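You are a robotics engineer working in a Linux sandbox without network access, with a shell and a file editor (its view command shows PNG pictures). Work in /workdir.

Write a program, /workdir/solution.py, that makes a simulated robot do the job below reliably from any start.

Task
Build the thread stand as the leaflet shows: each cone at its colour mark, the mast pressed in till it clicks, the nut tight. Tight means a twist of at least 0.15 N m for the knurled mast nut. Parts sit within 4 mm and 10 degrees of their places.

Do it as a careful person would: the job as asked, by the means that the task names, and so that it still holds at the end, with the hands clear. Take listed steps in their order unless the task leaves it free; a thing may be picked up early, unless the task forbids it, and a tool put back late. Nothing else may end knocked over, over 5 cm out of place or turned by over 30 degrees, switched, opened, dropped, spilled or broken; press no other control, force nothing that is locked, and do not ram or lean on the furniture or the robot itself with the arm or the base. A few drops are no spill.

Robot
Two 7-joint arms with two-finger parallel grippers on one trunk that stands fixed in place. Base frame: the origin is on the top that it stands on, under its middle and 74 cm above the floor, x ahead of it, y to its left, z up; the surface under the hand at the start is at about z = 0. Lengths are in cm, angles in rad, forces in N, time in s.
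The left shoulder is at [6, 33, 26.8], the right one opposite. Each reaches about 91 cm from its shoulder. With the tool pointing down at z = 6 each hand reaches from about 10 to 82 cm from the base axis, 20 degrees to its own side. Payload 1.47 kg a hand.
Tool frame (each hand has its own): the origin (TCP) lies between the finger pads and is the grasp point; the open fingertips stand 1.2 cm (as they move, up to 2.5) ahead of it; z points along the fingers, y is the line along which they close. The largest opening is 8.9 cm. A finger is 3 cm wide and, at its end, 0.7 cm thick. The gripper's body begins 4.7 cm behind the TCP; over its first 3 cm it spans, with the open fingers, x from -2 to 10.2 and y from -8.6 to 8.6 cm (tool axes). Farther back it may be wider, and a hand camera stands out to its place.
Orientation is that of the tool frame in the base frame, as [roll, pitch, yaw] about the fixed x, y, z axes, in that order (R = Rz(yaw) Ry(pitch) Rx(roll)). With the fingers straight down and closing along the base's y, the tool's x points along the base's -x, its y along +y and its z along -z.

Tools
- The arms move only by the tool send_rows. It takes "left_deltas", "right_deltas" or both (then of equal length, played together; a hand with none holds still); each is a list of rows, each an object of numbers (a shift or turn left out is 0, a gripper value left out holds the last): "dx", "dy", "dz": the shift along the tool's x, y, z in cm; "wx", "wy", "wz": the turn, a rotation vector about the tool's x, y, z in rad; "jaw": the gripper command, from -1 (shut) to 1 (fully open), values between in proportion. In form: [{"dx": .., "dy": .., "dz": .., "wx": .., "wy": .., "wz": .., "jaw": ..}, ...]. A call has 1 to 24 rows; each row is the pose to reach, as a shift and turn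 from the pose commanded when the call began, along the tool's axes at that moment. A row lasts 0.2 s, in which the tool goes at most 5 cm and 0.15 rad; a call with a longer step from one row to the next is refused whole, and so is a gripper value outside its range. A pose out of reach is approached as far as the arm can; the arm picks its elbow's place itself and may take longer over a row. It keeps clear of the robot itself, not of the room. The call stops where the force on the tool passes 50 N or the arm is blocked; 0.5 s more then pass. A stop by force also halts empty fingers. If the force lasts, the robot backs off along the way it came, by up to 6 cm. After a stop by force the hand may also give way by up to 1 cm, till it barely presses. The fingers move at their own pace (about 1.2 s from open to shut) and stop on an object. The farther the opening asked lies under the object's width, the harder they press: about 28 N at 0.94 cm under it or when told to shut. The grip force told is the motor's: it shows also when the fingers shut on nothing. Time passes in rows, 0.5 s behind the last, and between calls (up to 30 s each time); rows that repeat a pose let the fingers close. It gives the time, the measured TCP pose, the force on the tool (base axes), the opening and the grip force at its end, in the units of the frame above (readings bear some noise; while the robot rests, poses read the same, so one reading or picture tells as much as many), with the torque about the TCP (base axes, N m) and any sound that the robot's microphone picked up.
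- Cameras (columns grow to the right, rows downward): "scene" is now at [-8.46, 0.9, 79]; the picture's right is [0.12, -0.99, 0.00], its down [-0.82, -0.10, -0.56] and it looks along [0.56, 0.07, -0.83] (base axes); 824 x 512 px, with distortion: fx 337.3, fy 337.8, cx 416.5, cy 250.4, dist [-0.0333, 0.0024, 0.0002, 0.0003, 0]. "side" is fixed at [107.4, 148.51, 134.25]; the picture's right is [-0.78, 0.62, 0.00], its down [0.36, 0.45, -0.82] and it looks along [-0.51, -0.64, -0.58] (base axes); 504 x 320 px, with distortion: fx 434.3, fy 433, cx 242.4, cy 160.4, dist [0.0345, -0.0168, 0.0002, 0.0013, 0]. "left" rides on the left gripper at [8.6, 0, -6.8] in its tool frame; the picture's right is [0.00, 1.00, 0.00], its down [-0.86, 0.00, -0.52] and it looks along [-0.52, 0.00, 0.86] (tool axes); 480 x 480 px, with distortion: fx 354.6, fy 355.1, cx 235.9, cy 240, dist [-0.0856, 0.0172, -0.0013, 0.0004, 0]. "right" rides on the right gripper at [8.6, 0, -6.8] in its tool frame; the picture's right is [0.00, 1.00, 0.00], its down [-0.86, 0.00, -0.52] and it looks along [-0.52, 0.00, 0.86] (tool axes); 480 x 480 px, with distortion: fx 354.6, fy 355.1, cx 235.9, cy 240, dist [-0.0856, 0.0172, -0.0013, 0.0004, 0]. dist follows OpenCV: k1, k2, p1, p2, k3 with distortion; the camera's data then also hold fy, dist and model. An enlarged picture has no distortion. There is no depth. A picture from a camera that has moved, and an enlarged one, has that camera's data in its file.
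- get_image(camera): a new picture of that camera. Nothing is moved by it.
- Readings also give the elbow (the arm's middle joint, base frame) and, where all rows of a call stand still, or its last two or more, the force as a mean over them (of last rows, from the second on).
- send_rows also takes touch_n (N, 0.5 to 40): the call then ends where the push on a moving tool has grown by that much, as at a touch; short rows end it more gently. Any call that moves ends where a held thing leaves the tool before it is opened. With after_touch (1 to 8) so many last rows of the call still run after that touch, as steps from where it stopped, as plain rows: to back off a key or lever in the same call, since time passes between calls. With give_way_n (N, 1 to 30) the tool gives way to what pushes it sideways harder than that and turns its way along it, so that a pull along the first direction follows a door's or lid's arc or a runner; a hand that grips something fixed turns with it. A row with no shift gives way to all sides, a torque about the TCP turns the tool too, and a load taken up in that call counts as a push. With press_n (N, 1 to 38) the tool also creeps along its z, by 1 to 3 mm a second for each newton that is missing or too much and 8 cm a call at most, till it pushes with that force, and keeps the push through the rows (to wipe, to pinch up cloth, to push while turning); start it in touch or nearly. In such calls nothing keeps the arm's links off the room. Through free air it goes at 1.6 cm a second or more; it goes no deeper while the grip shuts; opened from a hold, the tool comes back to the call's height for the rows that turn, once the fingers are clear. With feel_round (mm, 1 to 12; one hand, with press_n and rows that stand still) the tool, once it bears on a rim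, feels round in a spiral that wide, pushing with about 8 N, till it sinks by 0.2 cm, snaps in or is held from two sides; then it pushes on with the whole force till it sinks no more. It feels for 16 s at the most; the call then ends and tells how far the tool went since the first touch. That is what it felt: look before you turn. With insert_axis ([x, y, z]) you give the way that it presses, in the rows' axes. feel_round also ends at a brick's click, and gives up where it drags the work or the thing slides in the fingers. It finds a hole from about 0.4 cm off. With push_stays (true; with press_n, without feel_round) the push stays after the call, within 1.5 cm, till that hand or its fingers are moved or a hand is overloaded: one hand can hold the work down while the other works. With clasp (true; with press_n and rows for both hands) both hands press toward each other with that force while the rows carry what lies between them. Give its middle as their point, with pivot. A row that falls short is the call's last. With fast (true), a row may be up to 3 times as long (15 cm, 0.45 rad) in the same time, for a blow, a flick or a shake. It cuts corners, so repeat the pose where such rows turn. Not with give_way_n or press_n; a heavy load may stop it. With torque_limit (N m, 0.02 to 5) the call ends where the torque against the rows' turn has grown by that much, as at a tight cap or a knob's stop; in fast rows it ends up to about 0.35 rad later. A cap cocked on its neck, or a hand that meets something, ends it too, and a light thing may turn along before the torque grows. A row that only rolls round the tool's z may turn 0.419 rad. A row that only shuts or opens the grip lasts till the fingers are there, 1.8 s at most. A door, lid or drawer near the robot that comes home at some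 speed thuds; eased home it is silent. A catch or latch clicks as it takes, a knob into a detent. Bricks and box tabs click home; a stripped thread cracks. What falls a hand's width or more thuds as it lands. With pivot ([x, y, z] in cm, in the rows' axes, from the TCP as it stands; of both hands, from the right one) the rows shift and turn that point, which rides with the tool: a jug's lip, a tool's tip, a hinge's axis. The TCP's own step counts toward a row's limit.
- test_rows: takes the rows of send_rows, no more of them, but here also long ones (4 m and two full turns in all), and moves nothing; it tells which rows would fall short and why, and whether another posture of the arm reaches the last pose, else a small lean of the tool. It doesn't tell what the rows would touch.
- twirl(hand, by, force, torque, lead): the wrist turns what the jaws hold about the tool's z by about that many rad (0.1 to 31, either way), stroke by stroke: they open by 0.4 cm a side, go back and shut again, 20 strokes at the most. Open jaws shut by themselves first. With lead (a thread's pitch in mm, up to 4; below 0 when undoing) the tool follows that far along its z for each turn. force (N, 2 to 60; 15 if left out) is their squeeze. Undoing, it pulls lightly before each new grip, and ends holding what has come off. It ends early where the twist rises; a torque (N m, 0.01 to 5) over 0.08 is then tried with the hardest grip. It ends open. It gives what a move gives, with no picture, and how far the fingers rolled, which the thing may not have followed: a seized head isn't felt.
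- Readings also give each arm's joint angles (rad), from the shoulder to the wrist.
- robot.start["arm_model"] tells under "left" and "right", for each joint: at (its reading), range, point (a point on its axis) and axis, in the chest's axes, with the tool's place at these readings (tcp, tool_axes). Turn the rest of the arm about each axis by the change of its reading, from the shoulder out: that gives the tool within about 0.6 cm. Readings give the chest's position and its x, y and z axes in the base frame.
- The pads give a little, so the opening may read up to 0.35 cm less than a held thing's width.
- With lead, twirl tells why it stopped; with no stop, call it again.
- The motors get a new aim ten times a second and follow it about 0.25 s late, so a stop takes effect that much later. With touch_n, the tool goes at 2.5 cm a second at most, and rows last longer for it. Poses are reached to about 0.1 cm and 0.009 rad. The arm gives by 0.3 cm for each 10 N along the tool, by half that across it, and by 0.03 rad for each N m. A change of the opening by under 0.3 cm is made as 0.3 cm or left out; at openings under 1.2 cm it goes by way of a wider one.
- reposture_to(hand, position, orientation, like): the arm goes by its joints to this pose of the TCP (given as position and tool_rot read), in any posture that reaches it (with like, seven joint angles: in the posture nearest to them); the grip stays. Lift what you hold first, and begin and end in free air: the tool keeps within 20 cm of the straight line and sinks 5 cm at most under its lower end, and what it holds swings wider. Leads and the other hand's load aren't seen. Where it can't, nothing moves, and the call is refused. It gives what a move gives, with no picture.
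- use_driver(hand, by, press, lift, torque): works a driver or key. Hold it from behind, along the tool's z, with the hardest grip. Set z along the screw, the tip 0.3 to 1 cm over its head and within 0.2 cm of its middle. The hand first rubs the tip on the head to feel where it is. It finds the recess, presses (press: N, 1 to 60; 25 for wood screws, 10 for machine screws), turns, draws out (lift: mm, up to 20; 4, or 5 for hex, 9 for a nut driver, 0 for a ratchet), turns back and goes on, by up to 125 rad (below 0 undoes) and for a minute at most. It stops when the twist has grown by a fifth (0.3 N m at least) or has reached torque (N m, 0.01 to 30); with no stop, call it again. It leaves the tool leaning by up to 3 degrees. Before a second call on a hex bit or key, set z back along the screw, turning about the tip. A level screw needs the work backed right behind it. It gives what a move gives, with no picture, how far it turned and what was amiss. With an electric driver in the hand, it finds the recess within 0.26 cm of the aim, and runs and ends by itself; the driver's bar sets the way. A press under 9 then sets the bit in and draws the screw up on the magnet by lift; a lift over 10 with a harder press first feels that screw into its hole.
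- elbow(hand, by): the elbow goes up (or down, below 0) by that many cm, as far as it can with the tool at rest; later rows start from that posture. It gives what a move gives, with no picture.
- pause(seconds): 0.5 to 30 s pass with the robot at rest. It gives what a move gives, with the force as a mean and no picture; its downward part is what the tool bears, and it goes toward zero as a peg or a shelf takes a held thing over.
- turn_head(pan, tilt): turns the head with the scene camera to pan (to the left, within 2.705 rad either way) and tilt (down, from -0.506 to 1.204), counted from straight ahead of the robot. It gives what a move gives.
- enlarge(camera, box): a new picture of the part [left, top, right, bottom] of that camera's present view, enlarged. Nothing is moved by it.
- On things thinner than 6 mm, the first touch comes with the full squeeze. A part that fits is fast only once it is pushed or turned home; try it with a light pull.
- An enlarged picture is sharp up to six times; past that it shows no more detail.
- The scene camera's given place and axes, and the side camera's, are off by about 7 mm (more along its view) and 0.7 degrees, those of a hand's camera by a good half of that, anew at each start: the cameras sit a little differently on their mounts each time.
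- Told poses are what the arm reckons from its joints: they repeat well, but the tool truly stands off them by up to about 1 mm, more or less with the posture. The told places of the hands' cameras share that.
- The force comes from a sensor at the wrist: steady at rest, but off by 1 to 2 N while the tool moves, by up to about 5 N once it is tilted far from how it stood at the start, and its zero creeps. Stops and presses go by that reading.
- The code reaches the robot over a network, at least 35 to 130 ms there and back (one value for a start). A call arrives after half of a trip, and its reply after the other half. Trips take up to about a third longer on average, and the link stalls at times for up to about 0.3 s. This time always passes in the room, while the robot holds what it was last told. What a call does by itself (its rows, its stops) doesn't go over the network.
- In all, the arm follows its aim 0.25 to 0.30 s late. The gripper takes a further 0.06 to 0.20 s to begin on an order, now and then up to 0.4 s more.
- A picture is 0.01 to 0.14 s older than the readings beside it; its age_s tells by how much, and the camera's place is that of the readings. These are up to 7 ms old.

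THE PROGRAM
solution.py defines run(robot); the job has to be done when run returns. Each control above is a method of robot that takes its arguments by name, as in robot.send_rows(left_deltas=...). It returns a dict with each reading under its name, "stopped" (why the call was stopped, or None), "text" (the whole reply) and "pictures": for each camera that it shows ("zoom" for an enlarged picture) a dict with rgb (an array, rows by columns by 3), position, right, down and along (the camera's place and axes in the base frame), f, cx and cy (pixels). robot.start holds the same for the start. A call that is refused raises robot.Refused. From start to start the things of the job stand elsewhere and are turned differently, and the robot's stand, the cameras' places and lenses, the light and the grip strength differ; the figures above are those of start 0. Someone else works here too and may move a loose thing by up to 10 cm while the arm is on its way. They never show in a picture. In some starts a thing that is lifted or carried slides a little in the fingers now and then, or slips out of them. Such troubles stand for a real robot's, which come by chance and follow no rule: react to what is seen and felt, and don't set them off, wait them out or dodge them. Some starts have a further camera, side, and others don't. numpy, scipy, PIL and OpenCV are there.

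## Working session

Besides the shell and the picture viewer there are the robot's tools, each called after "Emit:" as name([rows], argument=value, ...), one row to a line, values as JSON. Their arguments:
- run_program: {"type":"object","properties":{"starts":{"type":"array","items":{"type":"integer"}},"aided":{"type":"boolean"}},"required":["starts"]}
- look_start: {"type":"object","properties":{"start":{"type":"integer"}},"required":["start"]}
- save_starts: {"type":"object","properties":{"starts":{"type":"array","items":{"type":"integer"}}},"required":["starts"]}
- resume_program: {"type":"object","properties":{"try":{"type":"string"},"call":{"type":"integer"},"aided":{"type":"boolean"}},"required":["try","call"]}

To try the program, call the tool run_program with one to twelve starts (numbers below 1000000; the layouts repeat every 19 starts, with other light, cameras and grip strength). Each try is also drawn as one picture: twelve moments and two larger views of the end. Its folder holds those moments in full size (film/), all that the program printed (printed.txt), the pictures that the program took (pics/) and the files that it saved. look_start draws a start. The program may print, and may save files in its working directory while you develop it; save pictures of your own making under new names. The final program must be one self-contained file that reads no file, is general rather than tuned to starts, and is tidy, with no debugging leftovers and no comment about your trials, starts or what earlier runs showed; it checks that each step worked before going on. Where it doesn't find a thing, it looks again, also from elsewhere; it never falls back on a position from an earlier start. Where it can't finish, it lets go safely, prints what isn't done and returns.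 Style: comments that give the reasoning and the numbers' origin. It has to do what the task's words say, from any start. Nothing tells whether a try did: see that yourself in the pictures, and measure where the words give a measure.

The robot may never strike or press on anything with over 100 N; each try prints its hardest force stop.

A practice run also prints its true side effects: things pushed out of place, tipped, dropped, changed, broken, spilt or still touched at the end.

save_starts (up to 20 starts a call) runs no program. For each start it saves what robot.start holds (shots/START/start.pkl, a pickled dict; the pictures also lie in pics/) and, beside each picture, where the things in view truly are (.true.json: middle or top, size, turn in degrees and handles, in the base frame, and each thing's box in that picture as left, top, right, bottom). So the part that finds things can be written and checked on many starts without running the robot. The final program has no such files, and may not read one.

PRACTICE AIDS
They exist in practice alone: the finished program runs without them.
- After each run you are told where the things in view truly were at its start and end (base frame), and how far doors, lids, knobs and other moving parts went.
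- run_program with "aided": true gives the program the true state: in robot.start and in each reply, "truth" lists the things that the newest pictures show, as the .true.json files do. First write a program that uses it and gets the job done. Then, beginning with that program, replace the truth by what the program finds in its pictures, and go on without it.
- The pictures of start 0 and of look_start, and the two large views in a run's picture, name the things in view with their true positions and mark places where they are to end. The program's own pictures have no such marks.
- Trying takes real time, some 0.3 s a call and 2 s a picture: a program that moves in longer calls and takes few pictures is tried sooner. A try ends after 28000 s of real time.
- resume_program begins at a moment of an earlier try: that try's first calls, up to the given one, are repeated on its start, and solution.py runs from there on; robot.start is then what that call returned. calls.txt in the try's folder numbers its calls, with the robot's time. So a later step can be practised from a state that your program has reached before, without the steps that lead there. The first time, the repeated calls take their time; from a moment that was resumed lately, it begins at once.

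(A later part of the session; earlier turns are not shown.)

```bash
cd /workdir && cat src/a_geometry.py src/b_shapes.py
```

```text
"""Builds the thread stand in the leaflet's order: four spool pins, four saucers,
four cone holders, each cone at its colour mark, the mast, the guide, the nut.

There is no depth, so every thing is known by its shape, and its pose is found by
laying the shape's edges on the pictures. A survey finds all things that way and
calibrates the cameras on the base. Each part is then fetched, measured against
its hole or pin while it hangs in the fingers, lowered by touch, and checked in
a picture. Whatever goes otherwise than planned raises Trouble; the robot then
looks how things lie now, and takes that step up again.
"""

import itertools
from collections import Counter, namedtuple
from contextlib import contextmanager, suppress
from functools import lru_cache

import cv2
import numpy as np
from numpy.linalg import inv as inverse
from scipy.ndimage import gaussian_filter1d, maximum_filter
from scipy.optimize import least_squares
from scipy.sparse.csgraph import dijkstra
from scipy.spatial.transform import Rotation

UP = np.array([0.0, 0.0, 1.0])
TAU = 2 * np.pi


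# ---------------------------------------------------------------------------
# Geometry. Lengths are in cm, angles in rad, poses are 4 x 4 matrices.
# ---------------------------------------------------------------------------

def spin(axis, angle):
    """Rotation matrices about axis 0, 1 or 2, for one angle or an array."""
    angle = np.asarray(angle, float)
    i, j = (axis + 1) % 3, (axis + 2) % 3
    out = np.zeros(angle.shape + (3, 3))
    out[..., axis, axis] = 1
    out[..., i, i] = out[..., j, j] = np.cos(angle)
    out[..., j, i] = np.sin(angle)
    out[..., i, j] = -np.sin(angle)
    return out


def pose(place=(0, 0, 0), turn=None):
    out = np.eye(4)
    out[:3, 3] = place
    if turn is not None:
        out[:3, :3] = turn
    return out


def apply(T, points):
    return np.asarray(points, float) @ T[:3, :3].T + T[:3, 3]


def undo(T, points):
    return (np.asarray(points, float) - T[:3, 3]) @ T[:3, :3]


def shifted(T, by):
    out = T.copy()
    out[..., :3, 3] += by
    return out


def twist(six):
    """The pose given by a shift and a rotation vector."""
    return pose(six[:3], cv2.Rodrigues(np.array(six[3:6], float))[0])


def about(frame, six):
    """The move given by a shift along, and a turn about, a frame's axes."""
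    return frame @ twist(six) @ inverse(frame)


def untwist(T):
    return np.r_[T[:3, 3], Rotation.from_matrix(T[:3, :3]).as_rotvec()]


def unit(v):
    return v / (np.linalg.norm(v, axis=-1, keepdims=True) + 1e-12)


def angle_between(a, b):
    return float(np.arccos(np.clip(unit(a) @ unit(b), -1, 1)))


def least_turn(a, b):
    """The smallest rotation that takes direction a to direction b."""
    axis = np.cross(a, b)
    if np.linalg.norm(axis) < 1e-6:
        axis = np.cross(a, [0.6, 0.8, 0.1])
    return twist(np.r_[0, 0, 0, unit(axis) * angle_between(a, b)])[:3, :3]


def between(A, B, share):
    return A @ twist(share * untwist(inverse(A) @ B))


# ---------------------------------------------------------------------------
# The things of the job, as tubes and boxes. One description serves to find a
# thing in a picture, to tell what hides it, and to keep the hands off it.
# ---------------------------------------------------------------------------

Tube = namedtuple("Tube", "z0 z1 r0 r1 bore")     # round the thing's z
Box = namedtuple("Box", "size centre")
AROUND = spin(2, np.arange(8) * TAU / 8)[:, 0]     # eight level directions
CUBE = np.array(list(itertools.product((-1, 1), repeat=3)))
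EDGE_STEP = 0.22       # spacing of the points that stand for an edge


def circle(radius, centre):
    a = np.linspace(0, TAU, int(np.clip(TAU * radius / EDGE_STEP, 16, 48)), endpoint=False)
    return np.c_[centre + radius * np.c_[np.cos(a), np.sin(a), 0 * a], -np.sin(a), np.cos(a), 0 * a]


def line(p, q):
    """Points along an edge, each with the edge's direction. The ends are left
    out, where a picture blurs one edge into the next."""
    p, q = np.array(p, float), np.array(q, float)
    count = int(np.clip(np.linalg.norm(q - p) / EDGE_STEP, 2, 28))
    share = (np.arange(count)[:, None] + 1) / (count + 1)
    return np.c_[p + share * (q - p), np.tile(unit(q - p), (count, 1))]


def rectangle(size, centre):
    c = [np.add(centre, [sx * size[0] / 2, sy * size[1] / 2, 0]) for sx, sy in ((1, 1), (-1, 1), (-1, -1), (1, -1))]
    return np.vstack([line(c[i - 1], c[i]) for i in range(4)])


class Shape:
    def __init__(self, colour="", tubes=(), boxes=(), marks=()):
        """The first tube or box has the colour; marks are further edges."""
        self.colour, self.tubes, self.boxes = colour, tubes, boxes
        edges, fill, hull = list(marks), [], []
        for b in boxes:
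            ends = b.centre + CUBE * np.divide(b.size, 2)
            hull.append(ends)
            edges += [line(ends[i], ends[j]) for i, j in itertools.combinations(range(8), 2)
                      if (CUBE[i] != CUBE[j]).sum() == 1]
            ticks = [np.linspace(0.8 - side / 2, side / 2 - 0.8, min(int(side / 1.5), 7)) if side > 3 else [0]
                     for side in b.size]
            fill.append(np.array(list(itertools.product(*ticks))) + b.centre)
        for t in tubes:
            for z, r in ((t.z0, t.r0), (t.z1, t.r1)):
                edges += [circle(v, (0, 0, z)) for v in (r, t.bore) if v]
                hull.append(circle(r, (0, 0, z))[:, :3])
            levels = np.linspace(0, 1, int(t.z1 - t.z0) // 2 + 3)[1:-1]
            fill.append(np.vstack([(t.z0 + share * (t.z1 - t.z0)) * UP + 0.75 * (t.r0 + share * (t.r1 - t.r0)) * AROUND
                                   for share in levels]))
        self.fixed_edges = np.vstack(edges)
        self.hull = np.vstack(hull or [self.fixed_edges[:, :3]])
        self.middle = (self.hull.min(0) + self.hull.max(0)) / 2
        self.radius = np.linalg.norm(self.hull - self.middle, axis=1).max()
        self.core = (fill + [self.hull])[0]       # points that show the colour from any side
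        flanks = [np.linspace(t.r0 * out + t.z0 * UP, t.r1 * out + t.z1 * UP, 9) for t in tubes for out in AROUND]
        points = np.vstack([self.hull, self.fixed_edges[:, :3], *flanks])
        self.points = points[np.unique(np.round(points / 0.7), axis=0, return_index=True)[1]]

    def distance(self, points):
        """Signed distance of points, given in the shape's frame."""
        x, y, z = points[..., 0], points[..., 1], points[..., 2]
        best = np.full(z.shape, np.inf)
        r = np.hypot(x, y) if self.tubes else None
        for t in self.tubes:
            side = r - np.interp(z, (t.z0, t.z1), (t.r0, t.r1))
            if t.bore:
                side = np.maximum(side, t.bore - r)
            end = np.maximum(t.z0 - z, z - t.z1)
            best = np.minimum(best, np.where((side > 0) & (end > 0), np.hypot(side, end), np.maximum(side, end)))
        for b in self.boxes:
            dx, dy, dz = (abs(v - c) - s / 2 for v, c, s in zip((x, y, z), b.centre, b.size))
            outside = np.sqrt(np.maximum(dx, 0) ** 2 + np.maximum(dy, 0) ** 2 + np.maximum(dz, 0) ** 2)
            best = np.minimum(best, outside + np.minimum(np.maximum(np.maximum(dx, dy), dz), 0))
        return best

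    def hides(self, points, eye, margin):
        """Which points lie behind the shape, swollen by margin, for this eye."""
        rays = unit(eye - points)
        nearest = ((self.middle - points) * rays).sum(1)
        miss = np.linalg.norm(points + nearest[:, None] * rays - self.middle, axis=1)
        half = np.sqrt(np.maximum((self.radius + abs(margin)) ** 2 - miss ** 2, 0))
        at, end = np.maximum(nearest - half, 0.03), nearest + half
        hidden, going = np.zeros(len(points), bool), np.flatnonzero((half > 0) & (end > 0))
        while len(going):
            gap = self.distance(points[going] + at[going, None] * rays[going]) - margin
            hidden[going] = gap < 0
            at[going] += np.maximum(gap, 0.1)
            going = going[(gap >= 0) & (at[going] < end[going])]
        return hidden

    def edges(self, eye):
        """The edges and outlines that an eye sees, in the shape's frame."""
        edges = [self.fixed_edges]
        for t in self.tubes:
            # A tube's outline runs where the line of sight grazes its flank.
            graze = (t.r0 + (t.r1 - t.r0) / (t.z1 - t.z0) * (eye[2] - t.z0)) / (np.hypot(*eye[:2]) + 1e-9)
            if abs(graze) < 0.95 and t.z1 - t.z0 > 0.5:
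                for a in np.arctan2(eye[1], eye[0]) + np.arccos(graze) * np.array([1, -1]):
                    out = np.array([np.cos(a), np.sin(a), 0])
                    edges.append(line(t.r0 * out + t.z0 * UP, t.r1 * out + t.z1 * UP))
        edges = np.vstack(edges)
        edges = edges[self.distance(edges[:, :3]) > -0.01]
        return edges[~self.hides(edges[:, :3], eye, -0.012)]


# All sizes were measured in enlarged pictures taken from several sides. Each
# part's frame has its origin in the middle of the face that goes down in the
# finished stand, and its x along the stand.
BASE_TOP, SOCKET_TOP, BOARD_TOP = 2.1, 3.5, 1.2
ROW_Y = 0.5                    # the holes and the socket lie off the base's middle
STATIONS = (-11.0, -4.7, 4.7, 11.0)
MARK_Y = -3.4
CONE_COLOURS = ("red", "yellow", "teal", "pink")
FELT = (28.5, 24.5)            # the lining of a board
CUP_PLACES = [(-11.0, y, BOARD_TOP) for y in (-9.6, -3.2, 3.2, 9.6)]      # in a board's frame
REST_PLACES = [(8.7, y, BOARD_TOP) for y in (-6.5, 6.5)]

SHAPES = {
    "base": Shape("slate", boxes=[Box((29, 9, 1.8), (0, 0, 1.2)), Box((3.22, 2.42, 1.4), (0, ROW_Y, 2.8))],
                  marks=[circle(0.86, (x, ROW_Y, BASE_TOP + 0.03)) for x in STATIONS]
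                  + [rectangle((3.2, 1.4), (x, MARK_Y, BASE_TOP + 0.05)) for x in STATIONS]
                  + [rectangle((2.14, 1.34), (0, ROW_Y, SOCKET_TOP))]),
    "pin": Shape("steel", [Tube(0.06, 8.94, 0.5, 0.5, 0)], marks=[circle(0.38, (0, 0, 0)), circle(0.38, (0, 0, 9))]),
    "saucer": Shape("white", [Tube(0, 0.25, 2.6, 2.37, 0.55), Tube(0.03, 1.2, 2.6, 2.6, 2.37)]),
    "holder": Shape("black", [Tube(0, 3.4, 1.2, 0.85, 0.55)]),
    **{colour: Shape(colour, [Tube(0.72, 7.5, 2.15, 1.56, 0), Tube(0, 0.3, 2.15, 2.15, 1.3),
                              Tube(7.5, 8.2, 0.89, 0.89, 0.6)]) for colour in CONE_COLOURS},
    "mast": Shape("grey", [Tube(17.5, 18.75, 0.3, 0.3, 0)],
                  [Box((1.8, 1.0, 16.5), (0, 0, 8.25)), Box((1.2, 0.8, 1.0), (0, 0, 17.0))]),
    "guide": Shape("slate", boxes=[Box((24.4, 1.8, 0.6), (0, 0, 0.3)), Box((2.8, 2.2, 1.0), (0, 0, 0.5))],
                   marks=[circle(0.62, (x, 0, 0.72)) for x in STATIONS] + [rectangle((1.28, 0.88), (0, 0, 1.0))]),
    "nut": Shape("brass", [Tube(0.8, 2.0, 1.28, 1.28, 0.29), Tube(0, 0.5, 0.78, 0.78, 0.29),
                           Tube(0.48, 0.82, 0.72, 1.25, 0.29)]),
    "board": Shape("felt", boxes=[Box((30, 26, BOARD_TOP), (0, 0, BOARD_TOP / 2))],
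                   marks=[rectangle(FELT, (0, 0, BOARD_TOP))]),
    "cup": Shape("brown", [Tube(0, 1.6, 1.1, 1.1, 0.58)]),
    "rest": Shape("brown", boxes=[Box((9.6, 0.95, 1.2), (0, 0, 0.6))]),
    # The outline that the wide open fingers show their own camera, in the tool frame.
    "fingers": Shape(marks=[line(np.multiply(p, (1, side, 1)), np.multiply(q, (1, side, 1))) for side in (1, -1)
                            for p, q in (((-1.1, 4.44, 1.06), (1.1, 4.44, 1.06)),
                                         ((-1.42, 4.44, 0.6), (-1.42, 4.44, -1.4)),
                                         ((1.6, 5.15, 0.7), (1.6, 5.15, -0.5)),
                                         ((1.49, 4.6, 1.09), (1.49, 5.2, 1.09)))]),
    # An A3 sheet on a card. Its frame has x across the sheet and z up along it.
    "leaflet": Shape(boxes=[Box((42, 0.4, 29.7), (0, 0, 14.85))]),
}


class Thing:
    def __init__(self, kind, place, shape=None):
        self.kind, self.pose, self.shape = kind, place, shape or SHAPES[kind]

    @property
    def name(self):
        return self.kind + " cone" * (self.kind in CONE_COLOURS)

    @property
    def middle(self):
        return apply(self.pose, self.shape.middle)

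    @property
    def axis(self):
        return self.pose[:3, 2]

    def at(self, place):
        return Thing(self.kind, place, self.shape)

    def distance(self, points):
        return self.shape.distance(undo(self.pose, points))
```

```bash
cd /workdir && cat src/c_vision.py
```

```text
# ---------------------------------------------------------------------------
# Pictures: projecting the shapes, scoring a guess, and fitting it to edges.
# ---------------------------------------------------------------------------

# Ranges of log(red / green), log(blue / green) and log(green), each less the
# bare table's, which takes out a camera's colour cast and brightness. They
# hold nineteen in twenty of the values measured on the parts.
COLOURS = {
    "white": ((-0.14, -0.08), (0.17, 0.26), (-0.15, 0.6)),
    "grey": ((-0.22, -0.10), (0.21, 0.40), (-0.75, 0.1)),
    "steel": ((-0.16, -0.07), (0.15, 0.32), (-0.6, 0.7)),
    "slate": ((-0.18, -0.04), (0.15, 0.35), (-1.25, -0.5)),
    "black": ((-0.16, -0.03), (0.12, 0.32), (-2.5, -0.95)),
    "wood": ((-0.025, 0.04), (-0.07, 0.04), (-0.6, 0.3)),
    "felt": ((-0.09, -0.035), (0.06, 0.16), (-0.5, 0.1)),
    "brown": ((0.08, 0.17), (-0.14, 0.0), (-0.75, -0.1)),
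    "brass": ((-0.08, 0.22), (-0.9, -0.2), (-1.7, 0.6)),
    "red": ((0.40, 1.2), (0.15, 0.5), (-1.7, -0.3)),
    "yellow": ((0.03, 0.2), (-1.1, -0.26), (-0.85, 0.3)),
    "teal": ((-1.3, -0.33), (0.1, 0.32), (-1.2, 0.1)),
    "pink": ((0.12, 0.34), (0.27, 0.52), (-0.9, 0.25)),
}
TABLE = ((24.0, 69.0), (-73.0, 73.0))       # the part of the top that lies before the leaflet


def table_grid(step):
    return np.stack(np.meshgrid(*(np.arange(*span, step) for span in TABLE), 0), -1).reshape(-1, 3)


def sample(image, pixels):
    """Bilinear values of an image at an array of (column, row) places."""
    flat = pixels.reshape(-1, 2).astype(np.float32)
    padded = np.resize(flat, (-(-len(flat) // 1024), 1024, 2))
    values = cv2.remap(image, padded, None, cv2.INTER_LINEAR, borderMode=cv2.BORDER_REPLICATE)
    return values.reshape((-1,) + image.shape[2:])[:len(flat)].reshape(pixels.shape[:-1] + image.shape[2:])


class View:
    """One picture with its camera. mount is that camera's error of place and
    turn; the array is shared, so a better calibration mends earlier views."""

    def __init__(self, picture, mount, blockers=(), balls=None):
        self.rgb = np.asarray(picture["rgb"], np.float32)
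        u, _, vt = np.linalg.svd(np.array([picture["right"], picture["down"], picture["along"]], float).T)
        self.told = pose(picture["position"], u @ vt)
        self.focal = np.array([picture["f"], picture.get("fy", picture["f"])], float)
        # cx and cy count from a pixel's corner, OpenCV from its middle.
        self.centre = np.array([picture["cx"], picture["cy"]], float) - 0.5
        self.dist = np.array(picture.get("dist", np.zeros(5)), float)
        self.mount, self.blockers, self.balls = mount, list(blockers), balls
        self.fields, self.tints, self.liked = {}, None, (None, None)

    @property
    def eye(self):
        return self.told @ twist(self.mount)

    def project(self, points, eye=None):
        p = undo(self.eye if eye is None else eye, points)
        xy = p[..., :2] / np.maximum(p[..., 2:], 1e-3)
        if self.dist.any():
            k1, k2, p1, p2, k3 = self.dist
            x, y = xy[..., 0], xy[..., 1]
            r = np.minimum(x * x + y * y, 2.5)
            gain = 1 + r * (k1 + r * (k2 + r * k3))
            xy = np.stack([x * gain + 2 * p1 * x * y + p2 * (r + 2 * x * x),
                           y * gain + 2 * p2 * x * y + p1 * (r + 2 * y * y)], -1)
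        return xy * self.focal + self.centre

    def ground(self, pixels, height):
        """Where the rays through these pixels meet the level at that height."""
        K = np.array([[self.focal[0], 0, self.centre[0]], [0, self.focal[1], self.centre[1]], [0, 0, 1]])
        xy = cv2.undistortPoints(np.array(pixels, float).reshape(-1, 1, 2), K, self.dist).reshape(-1, 2)
        eye = self.eye
        rays = np.c_[xy, np.ones(len(xy))] @ eye[:3, :3].T
        return eye[:3, 3] + rays * ((height - eye[2, 3]) / np.minimum(rays[:, 2], -1e-3))[:, None]

    def scale(self, point):
        """Pixels for each cm at this point."""
        return self.focal[0] / max(undo(self.eye, point)[2], 1.0)

    def inside(self, pixels, border=4):
        return (pixels >= border).all(-1) & (pixels < np.array(self.rgb.shape[1::-1]) - border).all(-1)

    def shows(self, points, others=()):
        """Which points lie in the picture, clear of the robot and of others."""
        eye = self.eye[:3, 3]
        seen = self.inside(self.project(points))
        for thing in (*self.blockers, *others):
            seen[seen] = ~thing.shape.hides(undo(thing.pose, points[seen]), undo(thing.pose, eye), 0.06)
        if self.balls is not None and seen.any():
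            rays, to_balls = unit(points[seen] - eye), self.balls[:, :3] - eye
            along = rays @ to_balls.T
            crossed = (to_balls ** 2).sum(1) - along ** 2 < self.balls[:, 3] ** 2
            nearer = along < np.linalg.norm(points[seen] - eye, axis=1)[:, None]
            seen[seen] = ~(crossed & nearer & (along > 0)).any(1)
        return seen

    def edges(self, thing, others=()):
        """The thing's edge points that this picture can show, in its frame."""
        edges = thing.shape.edges(undo(thing.pose, self.eye[:3, 3]))
        return edges[self.shows(apply(thing.pose, edges[:, :3]), others)]

    def outline(self, place, edges):
        """Pixels of edge points, and the unit normals of the edges there."""
        at = self.project(apply(place, edges[:, :3]))
        way = unit(self.project(apply(place, edges[:, :3] + 0.01 * edges[:, 3:])) - at)
        return at, np.c_[-way[:, 1], way[:, 0]]

    def likeness(self, colour):
        """For each pixel, from 0 to 1, how well it has that colour."""
        if self.tints is None:
            level = np.log(cv2.GaussianBlur(self.rgb, (0, 0), 1.0) + 10)
            tints = np.stack([level[..., 0] - level[..., 1], level[..., 2] - level[..., 1], level[..., 1]], -1)
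            places = table_grid(1.5)
            places = places[self.shows(places)]
            top = sample(tints, self.project(places)) if len(places) > 20 else tints[::9, ::9].reshape(-1, 3)
            # Bare wood is the warmest wide area; only small parts are warmer.
            order = np.argsort(top[:, 0] - top[:, 1])
            self.tints = tints - np.median(top[order[int(0.65 * len(top)):int(0.92 * len(top))]], 0)
        if self.liked[0] != colour:
            low, high = np.array(COLOURS[colour], np.float32).T
            off = np.maximum(np.maximum(low - self.tints, self.tints - high), 0) / np.float32([0.025, 0.035, 0.15])
            self.liked = colour, np.exp(-(off ** 2).sum(2))
        return self.liked[1]

    def field(self, spread):
        """The direction of the edges at each pixel, as a doubled angle so that
        light on dark and dark on light count alike. Its length nears 1 where
        the brightness steps by well over 5 %, whatever the light."""
        spread = 0.7 * 1.4 ** round(np.log(max(spread, 0.7) / 0.7) / np.log(1.4))
        if spread not in self.fields:
            level = cv2.GaussianBlur(np.log(self.rgb + 20), (0, 0), 0.8)
            gx, gy = (cv2.Sobel(level, -1, dx, 1 - dx, scale=0.125) for dx in (1, 0))
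            parts = np.stack([(gx * gx - gy * gy).mean(2), (2 * gx * gy).mean(2), (gx * gx + gy * gy).mean(2)], -1)
            parts = cv2.GaussianBlur(parts, (0, 0), spread)
            self.fields[spread] = parts[..., :2] / (parts[..., 2:] + 0.012 ** 2 / max(spread, 1.0))
        return self.fields[spread]

    def agreement(self, at, normals, spread):
        """For each edge point, from -1 to 1: does an edge run that way there?"""
        doubled = np.stack([normals[..., 0] ** 2 - normals[..., 1] ** 2, 2 * normals[..., 0] * normals[..., 1]], -1)
        return (sample(self.field(spread), at) * doubled).sum(-1) * self.inside(at, 1)

    def nearest_edges(self, at, normals, reach):
        """Search across each edge point for the strongest step within reach
        pixels. Gives the places found and a weight for each, 0 for none."""
        steps = np.arange(-reach - 3, reach + 3.01, 0.5)
        across = at[:, None] + steps[:, None] * normals[:, None]
        way = np.c_[normals[:, 1], -normals[:, 0]][:, None]
        profile = sum(sample(self.rgb, across + k * way) for k in (-2.0, -0.7, 0.7, 2.0)) / 4
        slope = np.linalg.norm(gaussian_filter1d(profile, 1.4, axis=1, order=1), axis=2)
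        contrast = slope / (profile.mean(2) + 20)
        peak = (slope[:, 1:-1] > slope[:, :-2]) & (slope[:, 1:-1] >= slope[:, 2:]) & (abs(steps[1:-1]) <= reach)
        merit = peak * np.sqrt(contrast[:, 1:-1]) * np.exp(-(steps[1:-1] / reach) ** 2)
        rows, i = np.arange(len(at)), merit.argmax(1) + 1
        before, top, after = slope[rows, i - 1], slope[rows, i], slope[rows, i + 1]
        offset = steps[i] + np.clip(0.25 * (before - after) / (before - 2 * top + after - 1e-9), -0.25, 0.25)
        weight = np.clip((contrast[rows, i] - 0.008) / 0.03, 0, 1) * (merit.max(1) > 0)
        return at + offset[:, None] * normals, weight


def support(thing, views, others=()):
    """How well the pictures' edges bear a guess out, from 0 for none to 1, and
    the share of its edges that the best picture shows."""
    values, share = [], 0.0
    for view in views:
        every = thing.shape.edges(undo(thing.pose, view.eye[:3, 3]))
        edges = every[view.shows(apply(thing.pose, every[:, :3]), others)]
        share = max(share, len(edges) / max(len(every), 1))
        if len(edges):
            values.append(view.agreement(*view.outline(thing.pose, edges), 0.03 * view.scale(thing.middle)))
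    return (float(np.concatenate(values).mean()) if values else 0.0), share


def best_shift(sightings, reach, axes=np.eye(3)[:2]):
    """The common shift, by up to reach along two axes, that lays the things'
    edges best on the pictures, and how well they agree then. sightings are
    (view, thing, others). This takes a guess near enough for fit_edges."""
    total, scale = np.zeros(3), sightings[0][0].scale(sightings[0][1].middle)
    while True:
        step = max(reach / 14, 0.03, 0.7 / scale)
        ticks = np.arange(-reach, reach + step / 2, step)
        shifts = total + np.stack(np.meshgrid(ticks, ticks), -1).reshape(-1, 2) @ axes
        agreed = []
        for view, thing, others in sightings:
            edges = view.edges(thing.at(shifted(thing.pose, total)), others)
            if len(edges) >= 8:
                edges = edges[::len(edges) // 250 + 1]
                at = view.project(apply(thing.pose, edges[:, :3]) + shifts[:, None])
                spread = 0.6 * step * view.scale(thing.middle)
                agreed.append(view.agreement(at, view.outline(thing.pose, edges)[1], spread))
        if not agreed:
            return total, 0.0
        score = np.hstack(agreed).mean(1)
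        total, reach = shifts[score.argmax()], 2.5 * step
        if step <= max(0.05, 1 / scale):
            return total, score.max()


def slide(thing, view, reach, others=()):
    """The thing shifted over the table to where it fits the picture best."""
    return thing.at(shifted(thing.pose, best_shift([(view, thing, others)], reach)[0]))


def fit_edges(sightings, place, sigma, reaches, start=None):
    """Least squares over parameters x, each with its prior spread in sigma.
    sightings are (view, thing, others); place(x, k) gives the k-th sighting's
    eye and the thing's pose. Each round pairs the edge points anew with what
    the picture has within that round's reach (cm)."""
    sigma = np.asarray(sigma, float)
    free = np.flatnonzero(sigma > 0)
    x = np.zeros(len(sigma)) if start is None else start.copy()
    for reach in reaches:
        pairs = []
        for k, (view, thing, others) in enumerate(sightings):
            eye, where = place(x, k)
            # A changed eye is put on the thing, so that the view can stay as it is.
            seen = thing.at(view.eye @ inverse(eye) @ where)
            edges = view.edges(seen, others)
            if len(edges):
                at, normals = view.outline(seen.pose, edges)
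                found, weight = view.nearest_edges(at, normals, max(2.0, reach * view.scale(seen.middle)))
                pairs.append((k, view, edges[:, :3], found, normals, weight))
        if not pairs:
            break

        def misses(x):
            out = []
            for k, view, points, found, normals, _ in pairs:
                eye, where = place(x, k)
                out.append(((view.project(apply(where, points), eye) - found) * normals).sum(1))
            return np.concatenate(out)

        miss, weight = misses(x), np.concatenate([p[-1] for p in pairs])
        if (weight > 0).sum() < 6:
            break
        J = np.stack([(misses(x + 1e-4 * np.eye(len(x))[i]) - miss) / 1e-4 for i in free], 1)
        prior, step = 1 / sigma[free] ** 2, np.zeros(len(free))
        for _ in range(8):
            left = miss + J @ step
            spread = max(0.4, 1.5 * np.median(abs(left[weight > 0])))
            # Neighbouring points err together, so about eight count as one.
            w = weight / (spread ** 2 + left ** 2) / 8
            step = np.linalg.solve(J.T @ (w[:, None] * J) + np.diag(prior), -J.T @ (w * miss) - prior * x[free])
        x[free] += step
    return x


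def refine(thing, views, sigma, others=(), reaches=(0.15, 0.1, 0.06, 0.05), axes=None):
    """The thing fitted to the pictures. sigma tells how far it may shift along,
    and turn about, the axes (the base frame's, if none are given)."""
    frame, eyes = pose(thing.middle, axes), [view.eye for view in views]
    x = fit_edges([(view, thing, others) for view in views],
                  lambda x, k: (eyes[k], about(frame, x) @ thing.pose), sigma, reaches)
    return thing.at(about(frame, x) @ thing.pose)
```

```bash
cd /workdir && cat src/f_find.py
```

```text
# ---------------------------------------------------------------------------
# Finding things without knowing where they are.
# ---------------------------------------------------------------------------

BEARERS = ("board", "base", "rest")       # what a loose part may lie on
SURE = 0.5             # edge support of a right fit is 0.5 to 0.9, of a wrong one under 0.42


def lies(kind):
    """The turns in which a thing of this kind can come to rest."""
    def headings(count, whole=TAU):
        return spin(2, np.arange(count) * whole / count)

    upright, over, on_side = np.eye(3)[None], spin(0, [np.pi]), spin(0, np.pi / 2)
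    if kind == "base":
        return headings(90)
    if kind == "mast":
        return np.concatenate([headings(72) @ on_side, headings(72) @ spin(1, np.pi / 2)])
    if kind == "guide":
        return np.concatenate([headings(48, np.pi), headings(48, np.pi) @ over, headings(96) @ on_side])
    if kind == "saucer":         # it may hang over a board's edge
        return np.concatenate([upright, over, headings(8) @ spin(0, 0.33), headings(8) @ spin(0, 2.8)])
    if kind == "pin":
        return np.concatenate([upright, headings(24, np.pi) @ on_side])
    if kind == "nut":
        return np.concatenate([upright, over, headings(16) @ on_side, headings(8) @ spin(0, 0.8)])
    return np.concatenate([upright, over, headings(20) @ spin(0, 1.65), headings(20) @ spin(0, 1.42)])


def ground_height(places, known, inset=0.0):
    """The height of the table, or of what lies flat on it, at these places."""
    height = np.zeros(places.shape[:-1])
    for thing in known:
        if thing.kind in BEARERS:
            own, (size, centre) = undo(thing.pose, places), thing.shape.boxes[0]
            inside = (abs(own[..., :2]) < np.divide(size[:2], 2) - inset).all(-1)
            height = np.maximum(height, inside * (thing.pose[2, 3] + centre[2] + size[2] / 2))
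    return height


def settled(thing, known):
    """The thing laid exactly on what bears it: pictures tell a height to 2 mm
    only, and a lean to 3 degrees."""
    middle, turn = thing.middle, thing.pose[:3, :3]
    # A round part can stand on its ends; a square one also lie on its sides.
    own = max(turn.T if thing.shape.boxes else turn.T[2:], key=lambda axis: abs(axis[2]))
    level = least_turn(own, UP * np.copysign(1, own[2])) @ turn
    change = abs((thing.shape.hull - thing.shape.middle) @ (level - turn)[2]).max()
    if abs(own[2]) > np.cos(0.05) or (thing.shape.boxes and change < 0.35):
        turn = level
    place = pose(middle - turn @ thing.shape.middle, turn)
    points = apply(place, np.vstack([thing.shape.points, thing.shape.hull, thing.shape.fixed_edges[:, :3]]))
    gap = (points[:, 2] - ground_height(points, known, 0.15)).min()
    return thing.at(shifted(place, -gap * UP)) if abs(gap) < 0.45 else thing


def near(thing, things, gap=14.0):
    """The others that may hide part of a thing or touch it."""
    return [other for other in things if other is not thing and other.kind != "leaflet"
            and np.linalg.norm(other.middle - thing.middle) < gap + other.shape.radius + thing.shape.radius / 2]


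def hiders(thing, things):
    return [other for other in near(thing, things) if other.kind not in ("board", "rest")]


def colouring(thing, views, others=()):
    """The share of a thing that has its colour in the pictures."""
    core = apply(thing.pose, thing.shape.core)
    values = [sample(view.likeness(thing.shape.colour), view.project(core[seen]))
              for view in views for seen in [view.shows(core, others)] if seen.any()]
    return float(np.concatenate(values).mean()) if values else 0.0


def own_support(thing, views, known):
    """The edge support that isn't owed to known things. A thin shape can fit
    well between two edges of something else."""
    values = [[0.0]]
    for view in views:
        at, normals = view.outline(thing.pose, view.edges(thing, hiders(thing, known)))
        scale, own = view.scale(thing.middle), np.ones(len(at), bool)
        for other in near(thing, known, 3):
            theirs, across = view.outline(other.pose, view.edges(other))
            apart = (at[:, None] - theirs) / scale
            own &= ~((abs((apart * across).sum(2)) < 0.15) & (np.linalg.norm(apart, axis=2) < 0.7)
                     & (abs(normals @ across.T) > 0.95)).any(1)
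        if len(at):
            values.append(own * view.agreement(at, normals, 0.03 * scale))
    return np.concatenate(values).mean()


def evidence(thing, views, others):
    """For choosing between two fits at one place. It counts the edges that are
    borne out, since a saucer taken for upside down explains fewer, but as well."""
    return sum((support(thing, [view], others)[0] - 0.4) * len(view.edges(thing, others)) for view in views)


def search(kind, views, known, count=1, around=None):
    """Up to count things of a kind that are not known yet, anywhere or within
    a circle (x, y, radius). Colour tells where to try, each lie of the shape is
    laid down there, and the edges decide."""
    shape, turns, known = SHAPES[kind], lies(kind), list(known)
    step = max(0.35, shape.radius / 16)
    seeds = table_grid(step)
    if around is not None:
        seeds = seeds[np.linalg.norm(seeds[:, :2] - around[:2], axis=1) < around[2]]
    seeds[:, 2] = ground_height(seeds, known) + 1.0
    solid = [thing for thing in known if thing.kind not in BEARERS]
    inside, hits, masks = [], [], []
    for view in views:
        mask, scale = view.likeness(shape.colour), view.scale(view.ground(view.centre, 0)[0])
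        inside.append(view.inside(view.project(seeds)))
        hits.append(inside[-1] & (sample(maximum_filter(mask, int(1.6 * scale) + 1), view.project(seeds)) > 0.6))
        # A patch much wider than the thing is something else.
        width = int(scale * (6 + 2 * np.median(np.ptp(shape.hull, axis=0))))
        masks.append(mask * (1 - 0.7 * cv2.blur(mask, (width, width))))

    # Places where many of the pictures have the colour nearby.
    seeds = seeds[np.sum(hits, 0) >= np.maximum(0.4 * np.sum(inside, 0), 1)]
    if len(seeds):
        seeds = seeds[gaps(np.c_[seeds, np.zeros(len(seeds))], known, -np.inf) > 0.2]
    shown = np.array([view.shows(seeds, solid) for view in views])
    seeds, shown = seeds[shown.any(0)], shown[:, shown.any(0)]
    if not len(seeds):
        return []

    middles, colour = np.tile(seeds, (len(turns), 1, 1)), np.zeros((len(turns), len(seeds)))
    for i, turn in enumerate(turns):
        feet = (shape.points - shape.middle) @ turn.T
        feet = feet[feet[:, 2] < feet[:, 2].min() + 1.5]
        feet = feet[np.argsort(feet[:, 2])[::len(feet) // 40 + 1]]
        middles[i, :, 2] = (ground_height(seeds[:, None] + 0.8 * feet, known) - feet[:, 2]).max(1)
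        core = middles[i, :, None] + (shape.core - shape.middle) @ turn.T
        for view, mask, seen in zip(views, masks, shown):
            if seen.any():
                colour[i, seen] += sample(mask, view.project(core[seen])).mean(1)
    colour /= shown.sum(0)
    # Tried last are places that only one picture shows, and those on the base,
    # which has some parts' colours.
    on_base = abs(seeds[:, 2] - 1 - BASE_TOP) < 0.2
    priority, need = (1 - 0.5 / shown.sum(0)) * (1 - 0.5 * on_base), SURE + 0.2 + 0.15 * on_base

    found = []
    for _ in range(count + 14):
        best = ((colour.max(0) > 0.2) * colour.max(0) * priority).argmax()
        if len(found) == count or colour[:, best].max() <= 0.2:
            break
        close = np.linalg.norm(seeds[:, :2] - seeds[best, :2], axis=1) < 1.3 + 0.2 * shape.radius
        here = [view for view in views if view.inside(view.project(seeds[close])).any()]
        guesses = []
        for i in np.argsort(-colour[:, close].max(1))[:45]:
            some = np.flatnonzero(close)[np.argsort(-colour[i, close])[:25]]
            guess = Thing(kind, pose(middles[i, some[0]] - turns[i] @ shape.middle, turns[i]))
            shifts, score = middles[i, some] - guess.middle, 0.5 * colour[i, some]
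            for view in here:
                edges = shape.edges(undo(guess.pose, view.eye[:3, 3]))
                edges = edges[::len(edges) // 80 + 1]
                at = view.project(apply(guess.pose, edges[:, :3]) + shifts[:, None])
                spread = 0.4 * step * view.scale(guess.middle)
                score += view.agreement(at, view.outline(guess.pose, edges)[1], spread).mean(1) / len(here)
            guesses.append((score.max(), guess.at(shifted(guess.pose, shifts[score.argmax()]))))
        colour[:, close] = 0
        fits = []
        for _, guess in sorted(guesses, key=lambda pair: -pair[0])[:5]:
            others = hiders(guess, known)
            sigma = [1, 1, 0, 0, 0, 0.05] if kind == "base" else [0.5, 0.5, 0.3, 0.15, 0.15, 0.15]
            fit = refine(guess, here, sigma, others, step * np.array([1.2, 0.8, 0.5, 0.3]))
            edges, colours = support(fit, here, others)[0], colouring(fit, here, others)
            if edges < 0.22 and not fits:
                break
            # It has to rest on something, and can't share its place with another thing.
            if edges + 0.3 * colours > 0.55: note("   #  fit", kind, fit.middle, "%.2f %.2f own %.2f gap %.2f" % (edges, colours, own_support(fit, here, known), gaps(specks(fit), near(fit, known)).min()))  #DEV
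            if (edges + 0.3 * colours > need[best] and abs(gaps(specks(fit), near(fit, known)).min()) < 0.6
                    and all(np.linalg.norm(fit.middle - other.middle) > 1 for other in others)
                    and own_support(fit, here, known) > 0.33):
                fits.append(fit)
        if fits:
            thing = max(fits, key=lambda fit: evidence(fit, here, hiders(fit, known)))
            found.append(thing)
            known.append(thing)
            colour[:, np.linalg.norm(seeds[:, :2] - thing.middle[:2], axis=1) < 0.7 * shape.radius] = 0
    return found


def find_leaflet(view):
    """The leaflet leans back by 30 degrees before the robot, facing the work."""
    guesses = [slide(Thing("leaflet", pose((27, 0, 0.3), spin(2, np.pi / 2 + yaw) @ spin(0, -0.53))), view, 9)
               for yaw in np.arange(-0.24, 0.25, 0.02)]
    best = refine(max(guesses, key=lambda guess: support(guess, [view])[0]), [view], [1, 1, 0, 0, 0, 0.03],
                  reaches=(0.6, 0.4, 0.3))
    return best if support(best, [view])[0] > 0.3 else None


def find_board(views, side):
    """The board on the left (side 1) or right (-1). Its frame barely shows
    against the table, so it is found by the rim of its felt, in a plan of the
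    table drawn from the pictures."""
    cell = 0.2
    places = np.stack(np.meshgrid(np.arange(*TABLE[0], cell), side * np.arange(-8, TABLE[1][1], cell), BOARD_TOP), -1)
    flat, felt, count = places.reshape(-1, 3), 0, 1e-3
    for view in views:
        seen = view.inside(view.project(flat))
        # What stands on the rim is neither felt nor wood, and so counts for nothing.
        felt = felt + seen * sample(view.likeness("felt") - view.likeness("wood"), view.project(flat))
        count = count + seen
    plan = (felt / count).reshape(places.shape[:2]).astype(np.float32)
    around = np.stack(np.meshgrid(cell * np.arange(-100, 101), side * cell * np.arange(-100, 101), 0), -1)[:, :, 0]
    guesses = []
    for turn in spin(2, np.arange(-0.8, 0.8, 0.025)):
        beyond = (abs(around @ turn)[..., :2] - np.divide(FELT, 2)).max(-1)
        rims = [-beyond * np.exp(-(beyond / width) ** 2) for width in (0.5, 2.5)]
        pattern = sum(rim / abs(rim).sum() for rim in rims) + 0.3 * (beyond < 0) / (beyond < 0).sum()
        score = cv2.filter2D(plan, -1, pattern.astype(np.float32), borderType=cv2.BORDER_CONSTANT)
        guesses.append((score.max(), Thing("board", pose(flat[score.argmax()] * [1, 1, 0], turn))))
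    score, board = max(guesses, key=lambda guess: guess[0])
    return refine(board, views, [0.2, 0.2, 0, 0, 0, 0.02], reaches=(0.25, 0.2, 0.15)) if score > 0.8 else None


def furnishings(board, views):
    """The four pin cups or the two rests that stand on a board."""
    sets = [[Thing(kind, board.pose @ pose(turn=spin(2, half)) @ pose(place)) for place in places]
            for kind, places in (("cup", CUP_PLACES), ("rest", REST_PLACES)) for half in (0, np.pi)]
    return max(sets, key=lambda things: np.mean([colouring(t, views) + support(t, views)[0] for t in things]))


def calibrate(sightings, mount_sigma, thing_sigma=np.zeros(6), anchors=()):
    """Find the error of a camera's mount from things of known shape. Each
    sighting is a view, a thing, and the pose in which the view seems to show
    it. The things may move together by thing_sigma; that move is given back.
    anchors are further views, each with a thing whose place is certain."""
    mount, sigma = sightings[0][0].mount, np.r_[mount_sigma, thing_sigma] + 1e-6
    frame = pose(sightings[0][1].middle)
    pixels = [view.project(apply(seeming, thing.shape.hull)) for view, thing, seeming in sightings]
    pairs = [sighting[:2] for sighting in sightings] + list(anchors)

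    def place(x, k):
        view, thing = pairs[k]
        return view.told @ twist(x[:6]), about(frame, x[6:] * (k < len(sightings))) @ thing.pose

    def misses(x):
        off = [view.project(apply(where, thing.shape.hull), eye) - pixels[k]
               for k, (view, thing, _) in enumerate(sightings) for eye, where in [place(x, k)]]
        return np.r_[np.ravel(np.vstack(off)) / 3, x / sigma]

    x = least_squares(misses, np.zeros(12), x_scale=sigma, loss="soft_l1").x
    x = fit_edges([(view, thing, ()) for view, thing in pairs], place, sigma, (0.35, 0.25, 0.15, 0.1, 0.08, 0.08), x)
    mount[:] = x[:6]
    return about(frame, x[6:])


def sight(thing, view):
    """The sighting of a thing by a camera that may still be 2 cm off, or None."""
    seen = refine(slide(thing, view, 3.0), [view], [0.5, 0.5, 0.5, 0.02, 0.02, 0.03], (), (0.5, 0.3, 0.15))
    edges, share = support(seen, [view])
    return (view, thing, seen.pose) if edges > SURE and share > 0.4 else None
```

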